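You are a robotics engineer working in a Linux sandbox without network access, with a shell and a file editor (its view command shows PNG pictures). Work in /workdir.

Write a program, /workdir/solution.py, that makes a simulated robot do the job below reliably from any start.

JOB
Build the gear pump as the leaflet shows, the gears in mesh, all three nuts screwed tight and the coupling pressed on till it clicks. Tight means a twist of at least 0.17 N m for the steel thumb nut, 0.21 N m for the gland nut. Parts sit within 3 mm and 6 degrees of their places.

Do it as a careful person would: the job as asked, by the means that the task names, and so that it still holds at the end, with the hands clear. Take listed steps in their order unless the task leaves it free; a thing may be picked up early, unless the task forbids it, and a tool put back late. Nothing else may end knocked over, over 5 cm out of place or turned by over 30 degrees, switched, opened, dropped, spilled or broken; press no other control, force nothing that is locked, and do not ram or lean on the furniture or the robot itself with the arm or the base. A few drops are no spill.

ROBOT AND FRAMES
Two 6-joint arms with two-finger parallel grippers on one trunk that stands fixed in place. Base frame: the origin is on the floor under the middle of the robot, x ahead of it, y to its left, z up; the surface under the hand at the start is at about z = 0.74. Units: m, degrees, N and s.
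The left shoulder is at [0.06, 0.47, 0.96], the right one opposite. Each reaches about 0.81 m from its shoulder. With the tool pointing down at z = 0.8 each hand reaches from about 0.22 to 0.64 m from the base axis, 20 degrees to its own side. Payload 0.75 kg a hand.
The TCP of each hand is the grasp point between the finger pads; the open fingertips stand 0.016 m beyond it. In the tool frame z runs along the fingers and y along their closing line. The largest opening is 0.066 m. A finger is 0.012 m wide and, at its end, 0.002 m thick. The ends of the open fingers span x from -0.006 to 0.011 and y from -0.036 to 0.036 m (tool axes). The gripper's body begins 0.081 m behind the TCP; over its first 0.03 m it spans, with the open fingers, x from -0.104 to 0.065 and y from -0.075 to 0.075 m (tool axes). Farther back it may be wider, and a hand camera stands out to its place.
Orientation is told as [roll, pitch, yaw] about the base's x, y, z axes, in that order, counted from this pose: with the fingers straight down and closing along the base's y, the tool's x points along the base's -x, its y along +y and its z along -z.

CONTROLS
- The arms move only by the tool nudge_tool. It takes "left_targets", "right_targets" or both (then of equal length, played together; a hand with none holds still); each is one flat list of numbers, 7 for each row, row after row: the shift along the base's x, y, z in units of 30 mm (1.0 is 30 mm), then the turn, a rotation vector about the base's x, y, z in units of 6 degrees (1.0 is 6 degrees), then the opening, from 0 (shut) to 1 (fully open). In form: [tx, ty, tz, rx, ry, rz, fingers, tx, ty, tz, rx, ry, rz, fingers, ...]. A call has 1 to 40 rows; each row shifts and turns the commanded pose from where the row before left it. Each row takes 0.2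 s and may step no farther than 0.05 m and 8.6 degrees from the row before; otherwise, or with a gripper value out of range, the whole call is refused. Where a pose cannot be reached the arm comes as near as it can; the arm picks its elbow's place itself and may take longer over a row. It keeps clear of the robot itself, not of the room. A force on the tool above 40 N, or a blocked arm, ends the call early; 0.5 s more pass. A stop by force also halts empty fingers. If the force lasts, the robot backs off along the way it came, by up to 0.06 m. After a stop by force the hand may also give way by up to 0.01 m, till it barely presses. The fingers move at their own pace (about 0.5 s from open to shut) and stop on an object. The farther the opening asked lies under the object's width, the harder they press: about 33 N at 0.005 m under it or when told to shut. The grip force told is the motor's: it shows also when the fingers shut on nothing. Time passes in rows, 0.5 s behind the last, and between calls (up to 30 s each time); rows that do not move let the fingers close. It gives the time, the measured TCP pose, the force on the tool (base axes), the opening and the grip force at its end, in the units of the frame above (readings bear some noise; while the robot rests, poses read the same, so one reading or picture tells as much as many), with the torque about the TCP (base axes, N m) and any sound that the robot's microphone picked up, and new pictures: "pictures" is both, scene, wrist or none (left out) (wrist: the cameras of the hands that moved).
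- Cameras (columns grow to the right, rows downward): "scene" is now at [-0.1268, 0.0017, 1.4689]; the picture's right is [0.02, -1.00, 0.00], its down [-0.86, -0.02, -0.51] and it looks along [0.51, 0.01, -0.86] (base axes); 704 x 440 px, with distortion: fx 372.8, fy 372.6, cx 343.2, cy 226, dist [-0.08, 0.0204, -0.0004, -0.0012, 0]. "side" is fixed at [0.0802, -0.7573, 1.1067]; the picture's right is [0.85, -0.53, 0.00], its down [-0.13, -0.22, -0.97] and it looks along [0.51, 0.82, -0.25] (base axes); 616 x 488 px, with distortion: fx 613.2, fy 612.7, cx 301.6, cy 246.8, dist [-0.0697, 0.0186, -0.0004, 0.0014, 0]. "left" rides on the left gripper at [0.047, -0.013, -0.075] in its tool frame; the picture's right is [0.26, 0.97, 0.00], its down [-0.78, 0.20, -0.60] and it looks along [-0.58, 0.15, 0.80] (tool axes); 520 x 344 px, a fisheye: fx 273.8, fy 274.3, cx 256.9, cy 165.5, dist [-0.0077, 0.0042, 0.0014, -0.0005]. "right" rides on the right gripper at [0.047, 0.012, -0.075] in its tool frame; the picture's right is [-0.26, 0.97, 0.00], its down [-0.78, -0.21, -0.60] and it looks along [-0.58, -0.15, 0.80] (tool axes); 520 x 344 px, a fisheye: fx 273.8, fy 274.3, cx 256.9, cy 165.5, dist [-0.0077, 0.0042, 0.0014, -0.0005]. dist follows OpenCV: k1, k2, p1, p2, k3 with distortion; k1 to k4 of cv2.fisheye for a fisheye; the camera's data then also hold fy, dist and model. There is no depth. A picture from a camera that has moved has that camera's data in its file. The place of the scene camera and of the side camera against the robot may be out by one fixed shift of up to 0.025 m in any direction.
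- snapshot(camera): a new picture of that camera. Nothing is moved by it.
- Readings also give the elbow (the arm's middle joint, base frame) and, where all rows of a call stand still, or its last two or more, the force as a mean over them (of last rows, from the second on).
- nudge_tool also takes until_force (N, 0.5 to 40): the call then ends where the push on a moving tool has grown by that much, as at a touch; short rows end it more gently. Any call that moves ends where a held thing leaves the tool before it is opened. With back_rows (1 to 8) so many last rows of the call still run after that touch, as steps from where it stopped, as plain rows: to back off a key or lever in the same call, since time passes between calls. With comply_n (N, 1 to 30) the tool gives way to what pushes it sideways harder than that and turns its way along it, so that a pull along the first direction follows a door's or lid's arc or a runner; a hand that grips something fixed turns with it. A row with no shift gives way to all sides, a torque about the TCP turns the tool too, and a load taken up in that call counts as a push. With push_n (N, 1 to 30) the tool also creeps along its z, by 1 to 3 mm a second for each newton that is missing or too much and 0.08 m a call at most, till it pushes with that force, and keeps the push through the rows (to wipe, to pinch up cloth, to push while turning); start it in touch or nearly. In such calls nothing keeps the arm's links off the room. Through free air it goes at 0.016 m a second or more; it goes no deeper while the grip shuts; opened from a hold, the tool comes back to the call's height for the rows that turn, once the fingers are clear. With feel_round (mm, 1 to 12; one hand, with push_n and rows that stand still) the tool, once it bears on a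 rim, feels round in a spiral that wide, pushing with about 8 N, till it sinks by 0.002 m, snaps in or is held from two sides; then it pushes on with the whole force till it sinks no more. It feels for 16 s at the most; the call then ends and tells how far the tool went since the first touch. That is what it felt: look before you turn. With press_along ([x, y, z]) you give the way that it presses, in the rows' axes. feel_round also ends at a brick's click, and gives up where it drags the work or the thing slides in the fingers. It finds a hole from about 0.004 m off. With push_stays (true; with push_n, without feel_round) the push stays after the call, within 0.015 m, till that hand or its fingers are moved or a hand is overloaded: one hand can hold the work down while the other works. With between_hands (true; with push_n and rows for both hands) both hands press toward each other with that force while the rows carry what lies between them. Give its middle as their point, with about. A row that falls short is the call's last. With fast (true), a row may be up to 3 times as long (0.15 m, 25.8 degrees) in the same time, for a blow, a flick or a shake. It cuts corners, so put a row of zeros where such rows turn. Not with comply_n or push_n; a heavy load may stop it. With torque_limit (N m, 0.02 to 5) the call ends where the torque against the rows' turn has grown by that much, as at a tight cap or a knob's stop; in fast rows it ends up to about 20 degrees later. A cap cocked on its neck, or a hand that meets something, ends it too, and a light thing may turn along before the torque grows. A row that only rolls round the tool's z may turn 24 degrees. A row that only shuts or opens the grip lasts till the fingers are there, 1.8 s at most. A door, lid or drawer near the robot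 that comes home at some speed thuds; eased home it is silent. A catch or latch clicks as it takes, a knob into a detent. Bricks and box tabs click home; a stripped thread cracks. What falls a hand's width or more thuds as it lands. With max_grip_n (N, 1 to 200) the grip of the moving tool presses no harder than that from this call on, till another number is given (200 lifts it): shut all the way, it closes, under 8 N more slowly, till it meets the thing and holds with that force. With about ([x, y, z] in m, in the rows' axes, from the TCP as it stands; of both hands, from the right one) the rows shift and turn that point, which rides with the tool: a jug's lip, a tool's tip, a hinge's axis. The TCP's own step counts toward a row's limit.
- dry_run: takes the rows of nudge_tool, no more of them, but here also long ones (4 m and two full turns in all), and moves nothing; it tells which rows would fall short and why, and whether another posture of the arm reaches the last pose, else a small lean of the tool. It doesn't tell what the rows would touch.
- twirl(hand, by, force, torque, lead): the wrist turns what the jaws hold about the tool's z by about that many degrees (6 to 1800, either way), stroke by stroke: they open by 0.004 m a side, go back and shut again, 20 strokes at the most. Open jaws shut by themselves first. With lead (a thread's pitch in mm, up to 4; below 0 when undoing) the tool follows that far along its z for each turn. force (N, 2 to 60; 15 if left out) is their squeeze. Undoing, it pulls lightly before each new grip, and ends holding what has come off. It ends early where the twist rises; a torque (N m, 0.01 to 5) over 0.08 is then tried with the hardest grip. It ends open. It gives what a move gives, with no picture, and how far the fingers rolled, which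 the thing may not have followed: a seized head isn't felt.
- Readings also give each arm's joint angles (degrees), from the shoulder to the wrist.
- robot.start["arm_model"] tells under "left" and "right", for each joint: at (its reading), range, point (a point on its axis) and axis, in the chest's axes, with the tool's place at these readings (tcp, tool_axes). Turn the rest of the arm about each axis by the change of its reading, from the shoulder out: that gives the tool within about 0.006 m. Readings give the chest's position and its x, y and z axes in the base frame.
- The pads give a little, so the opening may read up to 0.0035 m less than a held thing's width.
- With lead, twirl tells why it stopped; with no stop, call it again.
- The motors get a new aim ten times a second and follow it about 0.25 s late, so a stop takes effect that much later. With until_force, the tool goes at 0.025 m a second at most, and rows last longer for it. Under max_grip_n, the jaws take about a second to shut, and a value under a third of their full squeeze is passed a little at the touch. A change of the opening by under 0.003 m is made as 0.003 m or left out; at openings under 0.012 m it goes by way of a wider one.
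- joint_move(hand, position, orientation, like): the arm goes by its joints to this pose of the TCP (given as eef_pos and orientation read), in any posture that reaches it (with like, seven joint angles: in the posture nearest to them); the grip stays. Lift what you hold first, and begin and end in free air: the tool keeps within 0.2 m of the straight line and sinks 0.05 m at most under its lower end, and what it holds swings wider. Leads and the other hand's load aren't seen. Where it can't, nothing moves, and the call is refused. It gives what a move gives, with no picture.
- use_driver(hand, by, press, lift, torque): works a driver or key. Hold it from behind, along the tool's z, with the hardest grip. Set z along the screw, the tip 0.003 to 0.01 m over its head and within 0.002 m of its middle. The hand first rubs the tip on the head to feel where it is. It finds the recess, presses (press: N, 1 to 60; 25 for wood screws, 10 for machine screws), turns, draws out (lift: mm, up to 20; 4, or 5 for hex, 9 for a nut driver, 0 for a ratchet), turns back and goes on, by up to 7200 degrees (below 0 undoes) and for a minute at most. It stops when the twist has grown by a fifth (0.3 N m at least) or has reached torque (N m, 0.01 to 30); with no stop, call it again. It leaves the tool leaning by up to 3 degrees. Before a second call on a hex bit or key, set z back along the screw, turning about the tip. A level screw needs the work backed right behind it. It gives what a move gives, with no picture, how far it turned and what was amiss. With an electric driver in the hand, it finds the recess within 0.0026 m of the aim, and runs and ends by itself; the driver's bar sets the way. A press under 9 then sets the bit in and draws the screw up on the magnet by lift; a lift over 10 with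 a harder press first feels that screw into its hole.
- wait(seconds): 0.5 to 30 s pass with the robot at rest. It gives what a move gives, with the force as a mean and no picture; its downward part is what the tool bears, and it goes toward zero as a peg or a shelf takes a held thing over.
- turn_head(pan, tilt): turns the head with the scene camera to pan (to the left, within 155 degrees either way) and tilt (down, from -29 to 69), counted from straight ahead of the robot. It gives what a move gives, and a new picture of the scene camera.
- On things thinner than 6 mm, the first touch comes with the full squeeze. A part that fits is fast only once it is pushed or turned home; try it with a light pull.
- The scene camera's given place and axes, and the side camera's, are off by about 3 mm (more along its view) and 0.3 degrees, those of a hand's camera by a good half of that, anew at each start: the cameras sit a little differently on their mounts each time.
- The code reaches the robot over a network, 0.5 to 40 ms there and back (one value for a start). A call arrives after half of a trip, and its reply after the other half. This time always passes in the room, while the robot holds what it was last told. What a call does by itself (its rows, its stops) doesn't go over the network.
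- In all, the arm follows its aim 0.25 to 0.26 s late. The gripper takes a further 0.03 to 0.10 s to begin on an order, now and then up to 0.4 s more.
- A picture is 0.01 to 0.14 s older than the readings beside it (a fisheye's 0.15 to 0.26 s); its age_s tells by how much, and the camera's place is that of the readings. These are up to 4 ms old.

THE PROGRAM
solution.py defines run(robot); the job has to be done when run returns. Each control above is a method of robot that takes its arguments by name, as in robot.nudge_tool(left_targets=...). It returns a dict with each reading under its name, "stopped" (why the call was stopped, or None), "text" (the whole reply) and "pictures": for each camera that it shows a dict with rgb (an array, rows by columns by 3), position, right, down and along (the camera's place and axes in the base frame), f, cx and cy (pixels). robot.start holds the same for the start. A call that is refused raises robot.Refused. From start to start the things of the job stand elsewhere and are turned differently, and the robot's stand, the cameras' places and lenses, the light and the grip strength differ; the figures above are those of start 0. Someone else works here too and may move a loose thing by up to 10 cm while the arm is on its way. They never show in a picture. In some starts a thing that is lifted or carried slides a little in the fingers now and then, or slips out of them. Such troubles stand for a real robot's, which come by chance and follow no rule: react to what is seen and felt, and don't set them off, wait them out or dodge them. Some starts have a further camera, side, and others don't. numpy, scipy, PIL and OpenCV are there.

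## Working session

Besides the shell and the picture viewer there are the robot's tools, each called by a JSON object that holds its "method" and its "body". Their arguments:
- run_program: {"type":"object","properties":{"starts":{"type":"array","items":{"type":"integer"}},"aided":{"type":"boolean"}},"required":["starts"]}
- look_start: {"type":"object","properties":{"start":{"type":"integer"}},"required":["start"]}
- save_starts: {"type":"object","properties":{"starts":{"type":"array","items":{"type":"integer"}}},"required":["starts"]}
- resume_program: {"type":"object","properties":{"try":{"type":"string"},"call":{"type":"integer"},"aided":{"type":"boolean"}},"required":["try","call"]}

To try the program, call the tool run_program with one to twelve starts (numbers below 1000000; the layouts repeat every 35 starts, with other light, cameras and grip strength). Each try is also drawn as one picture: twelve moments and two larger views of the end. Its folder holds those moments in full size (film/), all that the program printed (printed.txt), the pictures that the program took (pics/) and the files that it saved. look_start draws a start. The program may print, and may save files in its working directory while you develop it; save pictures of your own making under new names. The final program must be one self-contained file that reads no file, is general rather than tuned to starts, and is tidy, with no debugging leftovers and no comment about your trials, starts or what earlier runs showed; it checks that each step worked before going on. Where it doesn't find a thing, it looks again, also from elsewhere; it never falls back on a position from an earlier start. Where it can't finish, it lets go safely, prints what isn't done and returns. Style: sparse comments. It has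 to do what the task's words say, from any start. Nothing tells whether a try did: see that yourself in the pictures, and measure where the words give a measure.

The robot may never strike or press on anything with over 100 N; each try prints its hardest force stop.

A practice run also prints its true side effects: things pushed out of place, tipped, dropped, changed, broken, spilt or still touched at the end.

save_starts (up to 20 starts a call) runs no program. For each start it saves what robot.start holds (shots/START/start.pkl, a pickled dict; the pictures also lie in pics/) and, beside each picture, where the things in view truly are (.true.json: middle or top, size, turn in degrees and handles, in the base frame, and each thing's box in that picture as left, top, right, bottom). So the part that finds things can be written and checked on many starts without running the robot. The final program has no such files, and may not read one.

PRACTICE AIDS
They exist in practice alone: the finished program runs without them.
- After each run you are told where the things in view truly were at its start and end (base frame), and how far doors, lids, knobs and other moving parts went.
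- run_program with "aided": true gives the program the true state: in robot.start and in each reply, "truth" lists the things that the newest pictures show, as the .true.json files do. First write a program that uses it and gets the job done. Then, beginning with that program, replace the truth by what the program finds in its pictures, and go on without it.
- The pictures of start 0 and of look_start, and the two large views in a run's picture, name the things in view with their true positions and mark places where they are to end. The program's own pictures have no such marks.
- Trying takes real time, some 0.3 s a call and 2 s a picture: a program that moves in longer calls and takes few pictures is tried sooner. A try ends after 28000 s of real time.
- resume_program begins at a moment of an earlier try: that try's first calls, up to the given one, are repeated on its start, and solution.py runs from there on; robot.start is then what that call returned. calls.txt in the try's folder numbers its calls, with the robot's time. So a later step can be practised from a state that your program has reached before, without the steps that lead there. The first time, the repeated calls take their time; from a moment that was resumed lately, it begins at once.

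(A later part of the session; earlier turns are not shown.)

```bash
cd /workdir; cat src/c_models.py src/c_survey.py src/f_plan.py src/g_bench.py
```

```text
# ---------------------------------------------------------------- the things, in mm

def rectangle(x0, x1, y0, y1):
    return np.array([[x0, y0], [x1, y0], [x1, y1], [x0, y1]], float)


def lozenge(extra=0.0):
    half, flat, end, radius = 28 + extra, 26.95, 54.0, 13 + extra
    d = np.array([half, flat - end])
    a = np.arctan2(d[1], d[0]) + np.arccos(radius / np.linalg.norm(d))
    t = np.linspace(a, np.pi - a, 14)
    side = np.vstack([[half, flat], np.c_[radius * np.cos(t), end + radius * np.sin(t)], [-half, flat]])
    return np.vstack([side, -side])


BORE, DOWEL, STUD = (0.0, 12.5), (14.0, 36.0), (0.0, 54.0)
BODY_TOP, STUD_TOP, CASE_TOP, COVER_TOP, RACK_TOP = 42.0, 80.0, 58.0, 68.0, 15.2
HERE = np.eye(4)


def jig_shape():
    s = Shape().block(rectangle(-51.64, 51.64, -91.59, 91.59), 1.2, 10.9, top=0.6)
    s.rim(rectangle(-48.71, -37.99, 16.28, 67.36), 10.9, -1, 0.5)
    s.block(lozenge(0.14), 10.9, BODY_TOP, foot=0, side=0.3).block(rectangle(-52, 52, -8, 8), 17, 33, 0, 0, 0)
    for b in (-1, 1):
        for a in (-1, 1):
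            s.rim(circle(a * 40, b * 80, 5.11), 15.3, -1, 0.5)
        s.rim(circle(0, b * BORE[1], 7.86), BODY_TOP, 1, 1.5)
        s.rim(circle(DOWEL[0], b * DOWEL[1], 3.56), BODY_TOP, 1, 1.5)
        s.block(circle(0, b * STUD[1], 3, 24), BODY_TOP, STUD_TOP - 1.4, top=0.3, foot=0, side=0.3)
    return s


def plate_shape(height):
    s = Shape().block(lozenge(), 0, height, foot=0.5, side=0.3)
    for b in (-1, 1):
        s.rim(circle(0, b * STUD[1], 3.25), height, 1, 2).rim(circle(DOWEL[0], b * DOWEL[1], 4.0), height, 1, 2)
    return s


def case_shape():
    s, a = plate_shape(16), np.linspace(-0.45, np.pi + 0.45, 30)
    for b in (-1, 1):
        s.line(np.c_[b * 15.35 * np.cos(a), b * (BORE[1] + 15.35 * np.sin(a)), np.full(30, 16)], 0, 0.7, False)
    return s


def cover_shape():
    s = plate_shape(9.8).block(circle(0, -BORE[1], 7.5), 9.8, 18.9, foot=0.2, side=0.2)
    return s.block(circle(0, BORE[1], 11.0), 9.8, 23.2, foot=0.2, side=0.2).rim(circle(0, BORE[1], 7.85), 23.2, 1, 0.7)


def gear_shape(length):
    low, high = 12.0, 27.6
    s = Shape().block(circle(0, 0, 9.4, 10), low, high, 0, 0, 0)
    for k in range(10):
        tooth = np.array([[9.4, -1.8], [12, -1.7], [14.9, -0.3], [14.9, 0.3], [12, 1.7], [9.4, 1.8]])
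        tooth = tooth @ rot(UP * (k + 0.5) * np.pi / 5)[:2, :2].T
        s.block(tooth, low, high, 0, 0, 0.7)
        for z in (low, high):
            s.line(np.c_[tooth, np.full(6, z)], 0, 0.7, False)
    s.block(circle(0, 0, 4, 24), 1, low, 0, 0.5, 0.5)
    return s.block(circle(0, 0, 4, 24), high, length - 1, 0, 0, 0.5).rim(circle(0, 0, 2.85), length, 0, 0.5)


JIG, CASE, COVER, DRIVE, IDLER = jig_shape(), case_shape(), cover_shape(), gear_shape(82), gear_shape(43.5)
RACK = Shape().block(rectangle(-20.2, 20.2, -105.5, 105.5), 0, RACK_TOP, foot=0.3, side=0.3)
BUSH = Shape().block(circle(0, 0, 7.74), 1.1, 13.6).rim(circle(0, 0, 3.95), 13.5, 1, 0.3)
SEAL = Shape().block(circle(0, 0, 7.26), 0.5, 14).rim(circle(0, 0, 4.1), 14, 1, 0.7)
PIN = Shape().block(circle(0, 0, 3.9, 24), 1, 36, 0, 0.5, 1).rim(circle(0, 0, 2.6), 37, 0, 0.5)
NUT = Shape().block(circle(0, 0, 11), 10, 19.6, 0, 0.4, 0.3).block(circle(0, 0, 7.5), 0, 10, 0, 0.4, 0.3)
NUT.rim(circle(0, 0, 10.45), 20).rim(circle(0, 0, 3.1), 19.7, 1, 1.5).rim(circle(0, 0, 3.1)[::-1], 0, 1, 1.5)
GLAND = Shape().block(circle(0, 0, 14.9), 0, 19.5, top=0).rim(circle(0, 0, 14.54), 20).rim(circle(0, 0, 4.5), 19.6, 1)
GLAND.rim(circle(0, 0, 11.2), 0)
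COUPLING = Shape().block(circle(0, 0, 12.2), 0, 24)
COUPLING.rim(circle(0, 0, 12.2), 14.47, -1, 0.5).rim(circle(0, 0, 12.2), 12.25, 1, 0.5)

FINGER_EDGES = [[(8.72, 2.28, 15.92), (16.08, 17.07, -20), 0.12, 0.9], [(-0.94, 0, 15.78), (8.57, 0.09, 15.83), 0.2, 0.8],
                [(-13.59, 3.4, -20), (-0.93, 0, 15.78), 0.0, 0.9]]
FINGER_HULLS = [np.array([[8.7, 0, 16], [8.7, 2.3, 16], [-0.9, 0, 16], [-0.9, 2.3, 16],
                          [22, 29, -48], [22, 5, -48], [-28, 7, -60], [-28, 30, -60]]),
                np.array([[x, y, z] for y in (5, 33)
                          for x, z in ((20, -43), (27, -45), (31, -52), (29, -60), (25, -72), (-24, -72), (-28, -55))])]


def finger_shape(width):
    s = Shape()
    for side in (-1, 1):
        for a, b, t0, t1 in FINGER_EDGES:
            ends = np.array([np.add(a, t * np.subtract(b, a)) for t in (t0, t1)])
            s.line(((ends + [0, width / MM / 2, 0]) * [1, side, 1])[::side], -1, closed=False, gap=0.5)
    return s


def finger_hulls(width):
    return [(hull * MM + [0, width / 2, 0]) * [1, side, 1] for hull in FINGER_HULLS for side in (-1, 1)]


def box(xs, ys, zs):
    return np.array([[x, y, z] for x in xs for y in ys for z in zs]) * MM


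HAND_HULLS = [box((-104, 65), (-75, 75), (-81, -150)), box((35, 60), (-25, 25), (-65, -90))]
HAND_CORNERS = np.vstack([box((-104, 65), (-75, 75), (-81, -111)), box((-40, 40), (-40, 40), (-150, -200))])
DECK_EDGE = np.array([0.188, 0.835])  # x and z of the upper front edge of the robot's own trunk
TIP, HEEL, PAD = np.array([[8.7, 0, 16], [-0.9, 0, 16], [3.9, 0, 10.5]]) * MM  # a finger end's corners and its middle


# ---------------------------------------------------------------- finding things by their colour

# Against the table: log brightness, log red over green, log blue over green; then their spreads.
TINTS = {"table": (-0.08, 0.0, 0.0, 0.25, 0.03, 0.035), "grey": (-0.2, -0.03, 0.115, 0.42, 0.04, 0.045),
         "black": (-1.55, 0.0, 0.03, 0.4, 0.13, 0.15), "green": (-0.9, -0.75, -0.3, 0.45, 0.3, 0.2),
         "orange": (-0.6, 0.7, -0.75, 0.45, 0.2, 0.3), "brass": (-0.75, 0.22, -0.62, 0.45, 0.1, 0.24),
         "blue": (-0.9, -0.55, 0.75, 0.45, 0.3, 0.3)}


class Survey:
    """A picture laid flat on the table, each place rated by its colour."""

    CELL = 1.5 * MM
    AXES = np.arange(0.18, 0.86, CELL), np.arange(-0.52, 0.56, CELL)

    def __init__(self, view):
        self.view, self.level = view, TABLE + 8 * MM
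        self.grid = np.stack(np.meshgrid(*self.AXES, indexing="ij"), -1)
        local = apply(inv(view.pose), np.dstack([self.grid, np.full(self.grid.shape[:2], self.level)]))
        self.uv = np.where(local[..., 2:] > 0.01, view.project(local), -1)
        self.seen = view.is_free(self.uv)
        rgb = np.maximum(view.sample(cv2.GaussianBlur(view.rgb, (0, 0), 0.7), self.uv), 0)
        colour = np.log(rgb + 2) @ np.array([[1 / 3, 1, 0], [1 / 3, -1, -1], [1 / 3, 0, 1]], np.float32)
        near = self.seen & (np.abs(self.grid - [0.45, 0]) < [0.2, 0.42]).all(-1)
        usual = ground = np.median(colour[near], 0) if near.any() else np.zeros(3, np.float32)
        for limit in ([0.5, 0.06, 0.06], [0.25, 0.05, 0.05], [0.15, 0.04, 0.04]):
            bare = (self.seen & (np.abs(colour - ground) < limit).all(-1)).astype(np.float32)[..., None]
            total, weight = (cv2.blur(cv2.blur(a, (31, 31)), (31, 31)) for a in (colour * bare, bare))
            ground = (total + 0.01 * usual) / (weight[..., None] + 0.01)
        odds = np.array([np.exp(-0.5 * (((colour - ground - t[:3]) / t[3:]) ** 2).sum(-1)) for t in TINTS.values()])
        self.share = dict(zip(TINTS, (odds / (odds.sum(0) + 1e-3) * self.seen).astype(np.float32)))

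    def outline(self, shape, pose, corner, size, grow=0):
        """What a placed shape covers of a patch of the flat picture."""
        mask, eye = np.zeros(size, np.uint8), self.view.pose[:3, 3]
        for ring, _, z0, z1, _ in shape.blocks:
            X = apply(pose, np.vstack([np.c_[ring, np.full(len(ring), z)] for z in (z0, z1)]))
            xy = eye[:2] + (X - eye)[:, :2] * (eye[2] - self.level) / np.maximum(eye[2] - X[:, 2:], 0.01)
            cv2.fillConvexPoly(mask, cv2.convexHull(np.int32((xy - corner)[:, ::-1] / self.CELL * 8)), 1, shift=3)
        return ndimage.binary_dilation(mask, iterations=grow) if grow else mask > 0

    def explained(self, known):
        mask = np.zeros(self.seen.shape, bool)
        for shape, pose in known:
            mask |= self.outline(shape, pose, self.grid[0, 0], mask.shape)
        return ndimage.binary_dilation(mask, iterations=2)

    def search(self, shape, tints, rests, known=(), near=None, reach=np.inf, on=("table",)):
        """The likeliest places of a shape that lies in one of the poses rests, as (score, pose), best first."""
        taken = self.explained(known)
        like = sum(self.share[tint] for tint in tints) * ~taken
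        ground = np.where(taken | ~self.seen, np.float32(1), sum(self.share[tint] for tint in on))
        middle = np.array([0.45, 0.0]) if near is None else near[:2]
        half = int((np.linalg.norm(shape.cloud, axis=1).max() + 0.02) / self.CELL)
        scores = []
        for rest in rests:
            patch = shape, shifted(rest, [*middle, TABLE]), middle - half * self.CELL, (2 * half + 1,) * 2
            inside, ring = self.outline(*patch), self.outline(*patch, 6) & ~self.outline(*patch, 3)
            filled, apart = (cv2.filter2D(a, -1, b / b.sum()) for a, b in ((like, inside), (ground, ring)))
            scores.append(filled * apart ** 3)
        best = np.max(scores, 0) * (np.linalg.norm(self.grid - middle, axis=-1) < reach)
        found = []
        for _ in range(4):
            k = np.unravel_index(best.argmax(), best.shape)
            found.append((best[k], shifted(rests[np.argmax([s[k] for s in scores])], [*self.grid[k], TABLE])))
            best *= ~self.outline(shape, found[-1][1], self.grid[0, 0], best.shape, 4)
        return found

    def board(self, known):
        """Points of the biggest thing that rises behind the work, taken as a wall that leans back a little."""
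        other = self.seen & (self.share["table"] < 0.3) & (self.grid[..., 0] > 0.4) & ~self.explained(known)
        labels, n = ndimage.label(ndimage.binary_opening(ndimage.binary_closing(other, iterations=2), iterations=5))
        region = labels == 1 + np.argmax(np.bincount(labels.ravel(), minlength=2)[1:])
        foot = np.array([self.grid[column.argmax(), k] for k, column in enumerate(region.T) if k % 4 == 0 and column.any()])
        return np.array([[x + 0.2 * z, y, TABLE + z] for x, y in foot for z in np.arange(0, 0.27, 0.01)]).reshape(-1, 3)


# ---------------------------------------------------------------- where a hand may go

def price(option):
    return option[0]


def cheapest(options):
    return min(options, key=price, default=(np.inf, None, None))


def pinch(point, heading, lean, ahead=0.5 * MM):
    """Tool pose whose lowest finger corners are level with point and a little short of it."""
    T = leaning(np.zeros(3), heading, lean)
    return shifted(T, point - apply(T, TIP) - ahead * np.array([np.cos(heading), np.sin(heading), 0]))


def viewpoint(arm, target, heading, lean, distance):
    """Tool pose whose camera sees target just ahead of the fingertips."""
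    T, eye = leaning(np.zeros(3), heading, lean), arm.lens[:3, 3]
    return shifted(T, target - apply(T, eye + unit(np.array([0.016, 0, 0.016]) - eye) * distance))


class Hand:
    """The hand's hulls at one opening, for telling how near it comes to things."""

    def __init__(self, width):
        hulls = finger_hulls(width) + HAND_HULLS
        self.margins = np.array([0, 0, 2, 2, 2, 2]) * MM
        self.planes = [np.unique(ConvexHull(hull).equations.round(6), axis=0) for hull in hulls]
        self.corners = np.vstack(hulls[2:])

    def clearance(self, pose, cloud):
        cloud = cloud[cloud[:, 2] > apply(pose, [TIP, HEEL])[:, 2].min() - MM]
        local = apply(inv(pose), cloud[np.linalg.norm(cloud - apply(pose, [0, 0, -0.06]), axis=1) < 0.16])
        gaps = [(local @ planes[:, :3].T + planes[:, 3]).max(1).min(initial=1.0) for planes in self.planes]
        return min((gaps - self.margins).min(), apply(pose, self.corners)[:, 2].min() - TABLE - 4 * MM)


@functools.lru_cache(maxsize=None)
def hand(width):
    return Hand(width)


def strain(arm, pose):
    """How awkward a pose is for an arm: 0 is easy, infinite is not to be taken."""
    room = ((apply(pose, HAND_CORNERS) - arm.chain.shift)[:, ::2] - DECK_EDGE).max(1).min() / MM
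    if arm.chain.stretch(pose) > 0.61 or room < 6:
        return np.inf
    q = arm.chain.posture(pose)
    if q is None:
        return np.inf
    _, shoulder, elbow, twist, bend, roll = q / DEG
    if shoulder > 67.5 or not 33 < elbow < 150 or abs(twist) > 150 or not 17 < bend < 115 or abs(roll) > 160:
        return np.inf
    return max(0, 62 - elbow) ** 2 / 300 + max(0, 35 - bend) ** 2 / 150 + (twist / 90) ** 2 + max(0, 30 - room) ** 2 / 400


def awkwardness(arm, pose, hand, cloud, bound=np.inf):
    """The strain, and below bound also the cost of coming near to things."""
    cost = strain(arm, pose)
    if cost >= bound:
        return np.inf
    gap = hand.clearance(pose, cloud) / MM
    return cost + (np.inf if gap < 1.5 else max(0, 7 - gap) ** 2 / 5)


def best_heading(arm, place, lean, hand, cloud, headings=None):
    """The cost and heading of the best of the poses place(heading, lean)."""
    if headings is None:
        headings = bearing(place(0, lean)[:3, 3] - arm.chain.shoulder) + np.arange(-72, 73, 6) * DEG
    best = np.inf, None
    for heading in headings:
        best = min(best, (awkwardness(arm, place(heading, lean), hand, cloud, best[0]), heading), key=price)
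    return best


# ---------------------------------------------------------------- the bench

ROUGH, UNSURE = 6.0, 8.0  # doubts of a thing found from afar, and of one that may also have fallen over


def yaws(gap):
    return [upright([0, 0, 0], a * DEG) for a in np.arange(-90, 90, gap)]


def best_fit(fits):
    return max(fits, key=lambda f: f.merit)


class Thing:
    """Something on the table. Exact things serve to correct the arms; doubt is in mm."""

    tints, spin, exact, loose = (), 0.01, False, False

    def __init__(self, shape, pose=None):
        self.shape, self.pose, self.doubt = shape, pose, ROUGH

    def where(self):
        return self.pose


class Bench:
    """Both arms and what is known of the things."""

    def __init__(self, robot):
        self.robot = robot
        self.left, self.right = Arm(robot, "left"), Arm(robot, "right")
        self.jig, self.rack = Thing(JIG), Thing(RACK)
        self.jig.exact = True
        self.things = [self.jig, self.rack]
        self.board, self.eye_shift = np.zeros((0, 3)), np.zeros(3)

    def other(self, arm):
        return self.left if arm is self.right else self.right

    def nearest(self, pose):
        return min(self.left, self.right, key=lambda arm: arm.out(pose))

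    def placed(self, *but):
        return [(t.shape, t.pose) for t in self.things if t not in but and t.pose is not None]

    def cloud(self, *but):
        return np.vstack([self.board] + [apply(pose, shape.cloud) for shape, pose in self.placed(*but)])

    def screens(self, view, *but):
        around = [(t.shape, t.where()) for t in self.things if t not in but and t.where() is not None]
        return [(shape, pose) for shape, pose in around if np.linalg.norm(pose[:3, 3] - view.pose[:3, 3]) < 0.3]

    def travel(self, arm, goal, hang=0.0):
        """Rises, crosses over everything and comes to rest at or above goal; hang is the load's depth under the tool."""
        self.park(self.other(arm))
        top = max([apply(pose, shape.cloud)[:, 2].max() for shape, pose in self.placed()], default=0)
        self.cross(arm, goal, max(TABLE + 0.15, top + max(hang, 0.015) + 0.03))

    def park(self, arm):
        if not arm.parked:
            self.cross(arm, leaning([0.3, np.sign(arm.chain.shoulder[1]) * 0.45, 1.0], 0, 0), TABLE + 0.17)
            arm.parked = True

    def cross(self, arm, goal, level):
        def raised(pose):
            pose = shifted(pose, UP * max(0, level - pose[2, 3]))
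            while arm.chain.stretch(pose) > 0.594:
                pose = shifted(pose, unit(arm.chain.shoulder - pose[:3, 3]) * [1, 1, 0] * 0.002)
            return pose

        arm.parked = False
        if arm.pose[2, 3] < level - 0.01:
            arm.line(raised(arm.pose), 0.025)
        if arm.lost:
            arm.jump(arm.q)
        start, end = arm.q, arm.chain.posture(raised(goal))
        if end is None:
            raise Trouble(f"the {arm.side} arm can't reach a pose")
        way = [arm.chain.true(start + (end - start) * t) for t in np.linspace(0, 1, 6)]
        n = int(sum(max(np.linalg.norm(d[:3]) / 0.028, np.linalg.norm(d[3:]) / (6 * DEG))
                    for d in (unstep(inv(a) @ b) for a, b in zip(way, way[1:])))) + 2
        t = np.arange(1, n + 1) / n
        arm.follow([raised(arm.chain.true(start + (end - start) * s)) for s in (t + 3 * t ** 2 - 2 * t ** 3) / 2])
        if arm.weight < HEAVY:
            arm.jump(arm.q)

    def overlook(self, arm, point, turn=0.0, lean=15.0, distance=0.19):
        """A picture of point from above; turn and lean are in degrees."""
        heading = bearing(point - arm.chain.shoulder) + turn * DEG
        self.travel(arm, viewpoint(arm, point, heading, lean * DEG, distance))
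        return arm.look()

    def scenes(self):
        """Pictures of the scene camera with the arms out of its way."""
        self.park(self.left)
        self.park(self.right)
        for pan, tilt in ((0, 48), (15, 56), (-15, 42)):
            view = View(self.robot.turn_head(pan=pan, tilt=tilt)["pictures"]["scene"])
            view.pose = shifted(view.pose, self.eye_shift)
            yield view

    def find_fixtures(self):
        for view in self.scenes():
            guess = Survey(view).search(JIG, ["blue"], yaws(6))[0][1]
            found = best_fit(fit(view, guess @ upright([0, 0, 0], a), spread(5, 5, 15, 0.3, 0.3, 4), [(JIG, HERE)],
                                 search=4, reach=3) for a in (0, np.pi))
            if found.support < 0.5:
                continue
            sunk = UP * (TABLE - found.pose[2, 3])
            self.eye_shift, view.pose = self.eye_shift + sunk, shifted(view.pose, sunk)
            self.jig.pose = upright(found.pose[:3, 3] + sunk, yaw_of(found.pose))
            sight = Survey(view)
            score, guess = sight.search(RACK, ["grey", "brass"], yaws(4), self.placed())[0]
            if score > 0.2:
                pose = fit(view, guess, spread(4, 4, 0.5, 0.2, 0.2, 3), [(RACK, HERE)], search=3, reach=2).pose
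                gears = sight.grid[sight.outline(RACK, pose, sight.grid[0, 0], sight.seen.shape, 8) & (sight.share["brass"] > 0.5)]
                flipped = ((gears - pose[:2, 3]) @ pose[:2, 1]).sum() < 0
                self.rack.pose = upright([*pose[:2, 3], TABLE], yaw_of(pose) + np.pi * flipped)
                return sight
        raise Trouble("the jig and the rack aren't seen")

    def see_jig(self, arm, view):
        """Corrects the arm's errors by a picture of the jig and of what sits on it."""
        place, exact = self.jig.pose, [t for t in self.things if t.exact]
        things, screens = [(t.shape, inv(place) @ t.pose) for t in exact], self.screens(view, *exact)
        doubt = arm.chain.doubt(arm.q, place)[1]
        cov = 4 * doubt + spread(0.5, 0.5, 0.5, 0.2, 0.2, 0.2)
        if np.trace(doubt[:3, :3]) > (4 * MM) ** 2:
            blue = Survey(view).search(JIG, ["blue"], [upright([0, 0, 0], yaw_of(place))], near=place[:3, 3], reach=0.09)
            found = best_fit(fit(view, guess, cov, things, screens, 55, 8, 6) for guess in (place, blue[0][1]))
        else:
            found = fit(view, place, cov, things, screens, 8, 2)
        found = fit(view, found.pose, spread(5, 5, 5, 2, 2, 2), things, screens, reach=3)
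        if found.support < 0.55 or found.count < 20:
            return False
        arm.chain.learn(arm.q, place, found)
        arm.pose = arm.chain.true(arm.q)
        view.pose = arm.pose @ arm.lens
        return True

    def calibrate(self, arm):
        side, seen = np.sign(arm.chain.shoulder[1]), 0
        for turn, lean, distance in ((0, 8, 0.22), (30, 14, 0.2), (-32, 20, 0.19), (0, -8, 0.2), (0, 30, 0.17)) * 2:
            with contextlib.suppress(Trouble):
                seen += self.see_jig(arm, self.overlook(arm, apply(self.jig.pose, UP * 0.03), side * turn, lean, distance))
            if seen == 5:
                return
        raise Trouble(f"the {arm.side} hand's camera doesn't see the jig")

    def spot(self, view, thing, guesses=None, least=0.45):
        """Finds a thing anew in a hand's picture."""
        search = int(min(2.5 * thing.doubt * MM * view.focal[0] / np.linalg.norm(thing.pose[:3, 3] - view.pose[:3, 3]), 36))
        tilt = max(0.2, 0.1 * thing.doubt)
        cov = spread(thing.doubt, thing.doubt, max(0.7, 0.3 * thing.doubt), tilt, tilt, thing.spin * min(thing.doubt, 3))
        if fallen(thing.pose):
            cov, least = spread(*[max(2, 0.6 * thing.doubt)] * 3, 3, 3, thing.spin), 0.75 * least
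        found = best_fit(fit(view, guess, cov, [(thing.shape, HERE)], self.screens(view, thing), search, 4)
                         for guess in guesses or [thing.pose])
        if found.support < least or found.count < 12:
            return False
        thing.pose, thing.doubt = found.pose, 1.0
        return True

    def spot_near(self, view, part, radius):
        for thing in self.things:
            if thing.loose and thing.pose is not None and 0 < np.linalg.norm(thing.pose[:3, 3] - part.pose[:3, 3]) < radius:
                self.spot(view, thing)

    def survey(self, sight, parts):
        """Finds loose parts by their colour and outline."""
        known = self.placed(*parts)
        for part in sorted(parts, key=lambda p: -len(p.shape.cloud)):
            pose = part.pick_out(sight, known)
            if pose is None or part.pose is None or np.linalg.norm(pose[:3, 3] - part.pose[:3, 3]) > 0.012:
                part.pose, part.doubt = pose, UNSURE
            if pose is not None:
                known.append((part.shape, pose))

    def refresh(self):
        self.survey(Survey(next(self.scenes())), [t for t in self.things if t.loose])

    def seek(self, part):
        """Looks for a part with the scene camera, then with each hand from above."""
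        for view in self.scenes():
            self.survey(Survey(view), [t for t in self.things if t.loose or t is part])
            if part.pose is not None:
                return
        for arm, x, y in ((self.left, 0.6, 0.15), (self.left, 0.6, 0.36), (self.left, 0.4, 0.15),
                          (self.right, 0.6, -0.1), (self.right, 0.4, -0.15)):
            self.survey(Survey(self.overlook(arm, np.array([x, y, TABLE]), 0, 5, 0.3)), [part])
            if part.pose is not None:
                return
        raise Trouble(f"the {part.name} isn't seen")

    def free_spots(self, part, gap):
        """Places on the table's bare middle that lie at least gap from everything else."""
        grid = np.mgrid[0.3:0.6:0.015, -0.36:0.36:0.015].reshape(2, -1).T
        return grid[cKDTree(self.cloud(part)[:, :2]).query(grid)[0] > gap]
```

```bash
cd /workdir; cat src/i_parts.py src/j_job.py
```

```text
# ---------------------------------------------------------------- the parts

class Bush(Part):
    name, shape, tints, width, grip, weight, leans = "bush", BUSH, ["black"], 15.3, 7, 0.05, (42,)
    drop, depth, enough, tilt, short, dip = 14, 4.5, 2.5, 8, 4.5, 2.5

    def height(self, view):
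        """A seated bush darkens its bore and leaves the face round it bright."""
        def shade(radius):
            ring = apply(self.seat, np.c_[circle(0, 0, radius), np.full(40, self.drop)] * MM)
            hidden = np.any([shape.hides(apply(inv(pose), view.pose[:3, 3]), apply(inv(pose), ring))
                             for shape, pose in self.bench.screens(view, self)], 0)
            uv = view.pixels(ring)
            return view.sample(view.rgb, uv).mean(1)[view.is_free(uv) & ~hidden]

        inside, outside = shade(5.8), shade(10.0)
        if min(len(inside), len(outside)) < 25:
            return None
        if np.percentile(inside, 80) < 0.45 * np.median(outside) < np.percentile(outside, 8):
            self.pose = self.seat
            return 0.0
        return super().height(view)


class Racked(Part):
    """A part that waits in the rack."""

    tilt, short, loose, width, gap, stray, askew = 4, 3.0, False, 8.0, 6.0, 1.5, 3.0

    def __init__(self, bench, arm, seat, slot):
        super().__init__(bench, arm, seat)
        self.slot = frame(np.multiply(slot, MM))
        self.pose, self.levels = bench.rack.pose @ self.slot, (slot[2], RACK_TOP)

    def sight(self, view):
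        self.bench.spot(view, self)

    def may_end(self, arm, lean, tilt):
        return super().may_end(arm, lean, tilt) if tilt else arm is self.arm and 46 * DEG < lean < 65 * DEG

    def stand(self, lean):
        """It wouldn't stand on the table, so it goes on to its seat."""
        cost, heading = min(((cost + self.misfit(heading, lean) / DEG, heading)
                             for cost, heading in self.puts(lean, self.bench.cloud(self))), default=(np.inf, None))
        if cost == np.inf:
            raise Trouble(f"the {self.name} is held badly")
        self.lean, self.heading, self.errand = lean, heading, False

    def misfit(self, heading, lean):
        return 0.0


class Pin(Racked):
    name, shape, grip, weight, leans = "dowel pin", PIN, 18, 0.15, (40, 44, 48)
    drop, depth, enough, short, play, creep, swing = 14, 13, 4.5, 5.0, 3.0, 0.7, 1.5

    def pick_out(self, sight, known):
        """Against the rack it doesn't show from afar, so its slot is the place to look if it isn't on the table."""
        slot = self.bench.rack.pose @ self.slot
        rests = [self.resting(np.zeros(2), T[:3, :3] @ rot([0, np.pi / 2, 0]), -TABLE / MM) for T in yaws(15)]
        score, pose = sight.search(PIN, ["grey"], rests, self.bench.placed(self), slot[:3, 3], 0.16)[0]
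        return pose if score > 0.25 else slot


class Gear(Racked):
    weight, leans, spin = 0.8, (34, 38, 42, 45), 1.5
    lead, drop, depth, enough = (0, 0, 12), 16, 16, 10

    def pick_out(self, sight, known):
        known, slot = self.bench.placed(self, self.bench.rack), self.bench.rack.pose @ self.slot
        score, pose = sight.search(GLAND, ["brass"], [upright(UP * 0.008)], known, slot[:3, 3], 0.2, ("table", "grey"))[0]
        return shifted(pose, UP * -0.012) if score > 0.1 else None

    def find_teeth(self, view):
        return self.bench.spot(view, self, [self.pose @ upright([0, 0, 0], a * DEG) for a in (0, 9, 18, 27)])


class DriveGear(Gear):
    name, shape, grip, rests = "drive gear", DRIVE, 33, (102,)


class IdlerGear(Gear):
    name, shape, grip, period, rests = "idler gear", IDLER, 32, 36 * DEG, (90, 72)

    def mount(self):
        drive = next(t for t in self.bench.things if isinstance(t, DriveGear))
        self.seat = upright(self.seat[:3, 3], 2 * yaw_of(self.bench.jig.pose) + 18 * DEG - yaw_of(drive.pose))
        super().mount()

    def misfit(self, heading, lean):
        return abs(wrap(yaw_of(self.seat) - yaw_of(self.facing([0, 0, 0], heading, lean)), self.period))

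    def mouth(self, attempt=0):
        """Turns a tooth toward a gap of the drive gear, and later beside that."""
        yaw = yaw_of(super().mouth().place)
        yaw += wrap(yaw_of(self.seat) - yaw, self.period) + (0, 0, 7, -7, 14, -14)[attempt] * DEG
        return Mouth(self, upright(self.seat[:3, 3] + UP * self.drop * MM, yaw), self.heading)


class Plate(Part):
    """A heavy part. A grasp is a handle, a heading against the part's yaw and a lean. The first of grasps reaches
    the seat; pulls hold too weakly to lift."""

    tints, spin, trust, pulls = ["grey"], 1.0, 0.45, []

    def likeness(self, view, guess):
        """The plates share their outline; their edges tell which is which, and which way round."""
        fits = {t: best_fit(fit(view, guess @ upright([0, 0, 0], a), spread(3, 3, 0.5, 0.2, 0.2, 4), [(t.shape, HERE)],
                                search=2, reach=2) for a in (0, np.pi))
                for t in self.bench.things if t is self or t.loose and isinstance(t, Plate)}
        own = fits.pop(self)
        return own.merit / max([1] + [f.merit for f in fits.values()]) * (own.support > 0.45), own.pose

    def pick_out(self, sight, known):
        odds, pose = max((self.likeness(sight.view, guess) for score, guess in sight.search(CASE, self.tints, yaws(6), known)[:2]
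                          if score > 0.15), key=price, default=(0, None))
        return upright([*pose[:2, 3], TABLE], yaw_of(pose)) if odds > 0.9 else None

    def effort(self, arm, grasp, pose, cloud, reach=np.inf, gap=2 * MM):
        """The strain of a grasp; infinite where the hand has no room or is farther out than reach."""
        handle, turn, lean = grasp
        tool = pinch(apply(pose, np.array([*handle, self.grip]) * MM), yaw_of(pose) + turn * DEG, lean * DEG)
        cost = strain(arm, tool) if arm.out(tool) < reach else np.inf
        return cost if cost < np.inf and hand((self.width + 10) * MM).clearance(tool, cloud) > gap else np.inf

    def ready(self):
        return self.effort(self.arm, self.grasps[0], self.pose, self.bench.cloud(self), Arm.LIFTS) < np.inf

    def fetch(self):
        bench = self.bench
        if self.pose is not None and self.pose[2, 3] > TABLE + 0.03:
            self.take_by(self.arm, self.grasps[0])
            return self.arm.carry(self.weight, apply(self.held, UP * 0.008))
        bench.refresh()
        for _ in range(6):
            if self.pose is None:
                bench.seek(self)
            arm = self.arm if self.ready() else bench.nearest(self.pose)
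            view = bench.overlook(arm, self.pose[:3, 3])
            turned_round = self.pose @ upright([0, 0, 0], np.pi)
            if not bench.spot(view, self, [self.pose, turned_round]) or self.likeness(view, self.pose)[0] < 0.9:
                self.pose = None
                continue
            bench.spot_near(view, self, 0.16)
            if not self.ready():
                self.relay(arm)
            elif arm is self.arm:
                self.take_by(arm, self.grasps[0])
                return self.lift()
        raise Trouble(f"the {self.name} can't be lifted")

    def gap_to(self, tree, pose):
        return tree.query(apply(pose, self.shape.cloud[self.shape.cloud[:, 2] < 9 * MM])[:, :2])[0].min()

    def relay(self, arm):
        """Carries the part to where its own arm can lift it."""
        cloud = self.bench.cloud(self)
        starts = [(self.effort(arm, grasp, self.pose, cloud, Arm.LIFTS), grasp) for grasp in self.grasps]
        if min(cost for cost, _ in starts) == np.inf:
            return self.drag(arm)
        tree, goals = cKDTree(cloud[:, :2]), []
        for spot, turn in itertools.product(self.bench.free_spots(self, 0.04)[::2], (0, -20, 20)):
            place = upright([*spot, TABLE], yaw_of(self.seat) + turn * DEG)
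            gap = self.gap_to(tree, place)
            if gap > 0.012 and spot[0] > 0.32:
                cost = self.effort(self.arm, self.grasps[0], place, cloud, Arm.LIFTS - 0.012, 6 * MM)
                goals.append((cost + 10 * arm.out(place) - 20 * min(gap, 0.03), place))
        cost, grasp, place = cheapest((a + b + self.effort(arm, grasp, place, cloud, 0.66, 6 * MM), grasp, place)
                                      for a, grasp in starts if a < np.inf for b, place in sorted(goals, key=price)[:60])
        if cost == np.inf:
            raise Trouble(f"there's no room for the {self.name}")
        self.take_by(arm, grasp, errand=True)
        self.lift()
        self.put_down(place)

    def drag(self, arm):
        """Draws the part over the table, till it can be lifted or as far as the way is clear."""
        cloud, start, best = self.bench.cloud(self), self.pose[:3, 3], (np.inf, None, None)
        tree, inward = cKDTree(cloud[:, :2]), unit((arm.chain.shoulder - start) * [1, 1, 0])
        least = min(6 * MM, self.gap_to(tree, self.pose) - MM)
        grasps = sorted(((self.effort(arm, grasp, self.pose, cloud), grasp) for grasp in self.grasps + self.pulls), key=price)
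        for turn, aside, (cost, grasp) in itertools.product((0, 3, -3, 6, -6), (0, 20, -20, 40, -40), grasps):
            way, there = [], False
            for length in np.arange(0.006, 0.2, 0.006) if cost < np.inf else ():
                pose = upright(start + rot(UP * aside * DEG) @ inward * length, yaw_of(self.pose) + turn * length)
                if there or self.gap_to(tree, pose) < least or self.effort(arm, grasp, pose, cloud) == np.inf:
                    break
                way.append(pose)
                there = any(self.effort(arm, other, pose, cloud, Arm.LIFTS - 0.012, 5 * MM) < 2.5 for other in self.grasps)
            if way:
                best = cheapest([best, (0 if there else arm.out(way[-1]), grasp, way)])
            if there:
                break
        cost, grasp, way = best
        if cost == np.inf:
            raise Trouble(f"there's no way to draw the {self.name} nearer")
        self.take_by(arm, grasp, errand=True)
        arm.carry(0.6 * self.weight, apply(self.held, UP * 0.008))
        for k in range(0, len(way), 6):
            arm.follow([pose @ inv(self.held) for pose in way[k:k + 6]], free=False)
        self.leave()

    def take_by(self, arm, grasp, errand=False):
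        self.handle, turn, lean = grasp
        self.take(arm, yaw_of(self.pose) + turn * DEG, lean * DEG, errand)

    def lift(self):
        start, held = self.carrier.pose, self.held
        if not super().lift() or tilt_of(self.where()) > 10 * DEG:
            self.carrier.line(start, 0.005, free=False)
            self.held = held
            self.leave()
            raise Trouble(f"the {self.name} hangs askew")

    def note_grip(self):
        self.doubt = 2.0
        self.bench.spot(self.carrier.look(), self)
        self.held = inv(self.carrier.pose) @ self.pose

    def centred(self, held):
        return held

    def mouth(self, attempt=0):
        return Mouth(self, shifted(self.seat, UP * self.drop * MM))

    def put_on(self):
        mouth = self.mouth()
        if np.abs(mouth.miss()[:2]).max() > 20:
            self.approach(mouth)
        self.engage(mouth)
        mouth.settle(8)
        if mouth.depth() < self.enough:
            raise Trouble(f"the {self.name} sticks")
        self.release(self.seat, self.gap)

    def finish(self):
        self.pose, self.loose, self.exact = self.seat, False, True


class Case(Plate):
    name, shape, width, grip, weight, gap = "gear case", CASE, 56.0, 2.5, 4.5, 10.0
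    grasps = [((0, 17), -90, 47)] + [((0, 0), turn, lean) for turn in (90, -90) for lean in (32, 38, 45)]
    lead, drop, depth, enough, short, proud = (*STUD, 0), 38, 38, 8, 4.0, 36.0

    def mouth(self, attempt=0):
        return Mouth(self, shifted(self.seat, UP * self.drop * MM), tilt=self.seat[:3, 0] * -4 * DEG)

    def approach(self, mouth):
        self.travel(mouth.at(-7, 0, 45))
        self.hover(mouth, -7, 0, 28, pace=0.015)
        self.hover(mouth, -5.6, 0, 16, pace=0.006)
        mouth.rake(0)

    def engage(self, mouth):
        """Hooks the near end on its stud, then swings the far end over the other."""
        def far_end():
            relative = inv(mouth.place) @ self.where()
            return apply(relative, np.multiply(self.lead, -MM))[2] / MM, yaw_of(relative)

        if mouth.depth() < 2.5 and not mouth.peck():
            raise Trouble("the case doesn't find the near stud")
        x, y, z = mouth.miss()
        if far_end()[0] > 0:
            mouth.press([mouth.at(x, y, -6, tilt=t) for t in np.linspace(1, -0.25, 7)[1:]])
        for swing in (1, -1, 2, -2, 3, -3):
            if far_end()[0] < -2.5:
                mouth.depth()
                if far_end()[0] < -2.5:
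                    return
            mouth.press([mouth.at(x, y, -6, tilt=-0.25, yaw=a) for a in np.linspace(far_end()[1], swing * DEG, 6)[1:]])
        if far_end()[0] > -2.5:
            raise Trouble("the case doesn't find the far stud")


class Cover(Plate):
    name, shape, width, grip, weight, gap = "cover", COVER, 22.0, 12, 5.5, 8.0
    grasps = [(BORE, -48, 40)] + [(BORE, turn, lean) for turn in (45, -45, 90, -90) for lean in (35, 42, 48)]
    pulls = [(BORE, side * turn, lean) for side in (1, -1) for turn in (55, 70, 112, 135) for lean in (35, 42, 48)]
    lead, drop, depth, enough, proud = (*BORE, 0), 54, 54, 47, 13.0

    def approach(self, mouth):
        self.bench.travel(self.arm, mouth.at(-6, 0, 33), 0.048)
        self.hover(mouth, -4, 0, 20, pace=0.006)
        self.hover(mouth, -3, 0, 9)

    def engage(self, mouth):
        """The drive shaft gives way to a rake, so the cover is set down on it straight."""
        if mouth.miss()[2] > -2.5 and not mouth.peck():
            raise Trouble("the cover doesn't find the shaft")


class Seal(Part):
    name, shape, tints, width, grip, weight, leans = "seal", SEAL, ["green"], 14.5, 5.5, 0.05, (38,)
    drop, depth, enough, gap, play = 35, 32, 20, 9.0, 3.0


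class Nut(Part):
    """A nut that is stood on its thread and then turned down stroke by stroke."""

    gap = 8.0

    def sweep(self, lean):
        """The widest range of headings through which the hand can turn the nut."""
        arm, cloud = self.arm, self.bench.cloud(self)
        headings = bearing(self.seat[:3, 3] - arm.chain.shoulder) + np.arange(-55, 56, 5) * DEG

        def clear(heading, height):
            tool = self.grasp(shifted(self.seat, UP * height * MM), heading, lean)
            q = arm.chain.posture(tool)
            return (q is not None and q[ELBOW] > 44 * DEG and q[BEND] > 20 * DEG
                    and hand((self.width + self.gap) * MM).clearance(tool, cloud) > 1.5 * MM)

        labels, n = ndimage.label([clear(h, 0) and clear(h, self.thread) for h in headings])
        return headings[labels == 1 + np.bincount(labels)[1:].argmax()][[-1, 0]] if n else (0, 0)

    def finish(self):
        arm, self.loose, self.proud = self.arm, False, self.thread + 3
        first, last, self.lean = max(((*self.sweep(lean), lean) for lean in np.array([39, 42, 36, 45]) * DEG),
                                     key=lambda s: round((s[0] - s[1]) / DEG))
        if first - last < 25 * DEG:
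            raise Trouble(f"there's no room to turn the {self.name}")
        height, free, twists = np.clip((self.pose[2, 3] - self.seat[2, 3]) / MM, 0, self.thread + 1), [], []
        advance = self.pitch * (first - last) / (2 * np.pi)

        def arc(start, end, z0, z1):
            return [self.grasp(shifted(self.seat, UP * (z0 + (z1 - z0) * t) * MM), start + (end - start) * t, self.lean)
                    for t in np.linspace(0, 1, int(abs(end - start) / (7.8 * DEG)) + 2)[1:]]

        def approach():
            arm.open((self.width + self.gap) * MM)
            tool = self.grasp(shifted(self.seat, UP * height * MM), first, self.lean)
            self.bench.travel(arm, tool)
            arm.line(shifted(tool, UP * 0.02), 0.01)
            arm.line(tool, 0.004)

        def stroke(stops):
            """The highest twist read. Once the pads slip it rises and falls with the knurl, hence the stops."""
            arm.shut(self.width * MM)
            way, read = arc(heading_of(arm.pose), last, height - 0.3, height - 1), []
            for poses in np.split(way, range(max(1, len(way) - stops), len(way))):
                arm.follow(poses, free=False)
                read.append(arm.twist)
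            arm.open((self.width + self.gap) * MM)
            return max(read)

        approach()
        for count in range(int(self.thread / advance * 1.5) + 16):
            try:
                if height > 1.2 or not free:
                    free.append(stroke(0))
                else:
                    twists.append(stroke(3) - np.median(free))
                height = max(0, height - advance)
                if count % 4 == 3:
                    seen = self.height(arm.look())
                    height = height if seen is None else max(0, seen)
                if np.sum(np.array(twists) > self.torque + 0.04) == 3:
                    break
                arm.follow(arc(last, first, height, height))
                if count % 4 == 3:
                    arm.jump(arm.q)
            except Trouble as trouble:
                print(f"{self.name}: {trouble}")
                approach()
        arm.rise(0.012, 0.008, 0.025)
        if max(twists, default=0) < self.torque:
            raise Trouble(f"the {self.name} isn't tight")
        super().finish()


class ThumbNut(Nut):
    name, shape, tints, width, grip, weight, rests = "thumb nut", NUT, ["grey"], 22.0, 7, 0.5, (90, 71, 180)
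    drop, depth, enough, short, thread, play, pitch, torque = 12, 6, 3, 4.0, 6, 8.0, 1.0, 0.17

    def __init__(self, bench, arm, seat):
        super().__init__(bench, arm, seat)
        self.leans = (38 if arm is bench.left else 42,)


class GlandNut(Nut):
    name, shape, tints, width, grip, weight, leans = "gland nut", GLAND, ["brass"], 29.8, 9, 0.8, (40,)
    drop, depth, enough, short, thread, play, pitch, torque = 22, 18, 14, 1.5, 4, 6.0, 1.5, 0.21
    rests = (90, 180)


class Coupling(Part):
    name, shape, tints, width, grip, weight, leans = "coupling", COUPLING, ["orange"], 24.4, 9, 0.2, (40,)
    drop, depth, enough, gap, rests = 13, 4, 1.5, 12.0, (90, 180)

    def put_on(self):
        arm, mouth = self.arm, self.insert()
        arm.clicked = False
        for push in (4, 8, 12, 15, 18, 21, 24, 27):
            arm.push, z = push, mouth.miss()[2]
            arm.follow([mouth.at(0, 0, z - k) for k in (1, 2, 3)], free=False)
            if arm.clicked:
                break
        arm.push = 0.0
        arm.follow([mouth.at(0, 0, mouth.miss()[2])], free=False)
        if not arm.clicked:
            raise Trouble("the coupling doesn't click")
        self.release(upright(self.seat[:3, 3], yaw_of(self.where())), self.gap)


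# ---------------------------------------------------------------- the job

class Job:
    """The leaflet's steps, in their order."""

    def __init__(self, robot):
        self.bench, self.todo = Bench(robot), None

    def prepare(self):
        bench, left, right = self.bench, self.bench.left, self.bench.right
        sight = bench.find_fixtures()
        self.todo = [Bush(bench, left, (0, -BORE[1], 28)), Bush(bench, left, (0, BORE[1], 28)),
                     Pin(bench, left, (DOWEL[0], -DOWEL[1], 28), (0, -82.5, 2)),
                     Pin(bench, left, (*DOWEL, 28), (0, -34.5, 2)),
                     Case(bench, left, (0, 0, BODY_TOP)),
                     DriveGear(bench, left, (*BORE, 30), (0, 79.5, 4)),
                     IdlerGear(bench, left, (0, -BORE[1], 30), (0, 19.5, 4)),
                     Cover(bench, left, (0, 0, CASE_TOP)),
                     ThumbNut(bench, right, (0, -STUD[1], COVER_TOP)), ThumbNut(bench, left, (*STUD, COVER_TOP)),
                     Seal(bench, left, (*BORE, 77)), GlandNut(bench, left, (*BORE, 75)), Coupling(bench, left, (*BORE, 99))]
        bench.survey(sight, [part for part in self.todo if part.loose])
        for part in self.todo:
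            part.doubt = ROUGH
        bench.board = sight.board(bench.placed())
        bench.calibrate(right)
        bench.calibrate(left)
        self.see_rack()

    def see_rack(self):
        bench, racked = self.bench, [part for part in self.todo if isinstance(part, Racked)]
        for turn in (10, 30, -10):
            view = bench.overlook(bench.left, bench.rack.pose[:3, 3], turn, 15, 0.2)
            found = fit(view, bench.rack.pose, spread(6, 6, 0.7, 0.2, 0.2, 2),
                        [(RACK, HERE)] + [(part.shape, part.slot) for part in racked], search=24, tries=5)
            if found.support > 0.35:
                bench.rack.pose = found.pose
                for part in racked:
                    part.pose, part.doubt = found.pose @ part.slot, 1.0
                if all([part.find_teeth(view) for part in racked if isinstance(part, Gear)]):
                    return
        raise Trouble("the gears aren't seen in the rack")

    def share_out(self, part):
        """Of two like parts, gives the next step the one that is easier to take."""
        for twin in self.todo[1:]:
            if type(twin) is type(part) and part.loose and twin.pose is not None:
                def cost(pose):
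                    far = np.linalg.norm(pose[:3, 3] - part.arm.chain.shoulder) - np.linalg.norm(pose[:3, 3] - twin.arm.chain.shoulder)
                    return min(part.plan(pose)[0], 100) + 100 * far

                if part.pose is None or cost(twin.pose) < cost(part.pose):
                    part.pose, part.doubt, twin.pose, twin.doubt = twin.pose, twin.doubt, part.pose, part.doubt

    def build(self):
        if self.todo is None:
            self.prepare()
        while self.todo:
            self.share_out(self.todo[0])
            self.todo[0].mount()
            self.todo.pop(0)

    def leave(self):
        for part in self.todo or ():
            if part.held is not None:
                try:
                    part.set_aside()
                except Trouble:
                    part.release(None, part.gap)
        self.bench.park(self.bench.left)
        self.bench.park(self.bench.right)


def run(robot):
    job = Job(robot)
    for stage in (job.build, job.leave):
        try:
            stage()
        except (Trouble, robot.Refused) as trouble:
            print(f"stopped: {trouble}")
    if job.todo is None or job.todo:
        print("not done:", ", ".join(part.name for part in job.todo) if job.todo else "the whole pump")
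    else:
        print("the pump is built")
```

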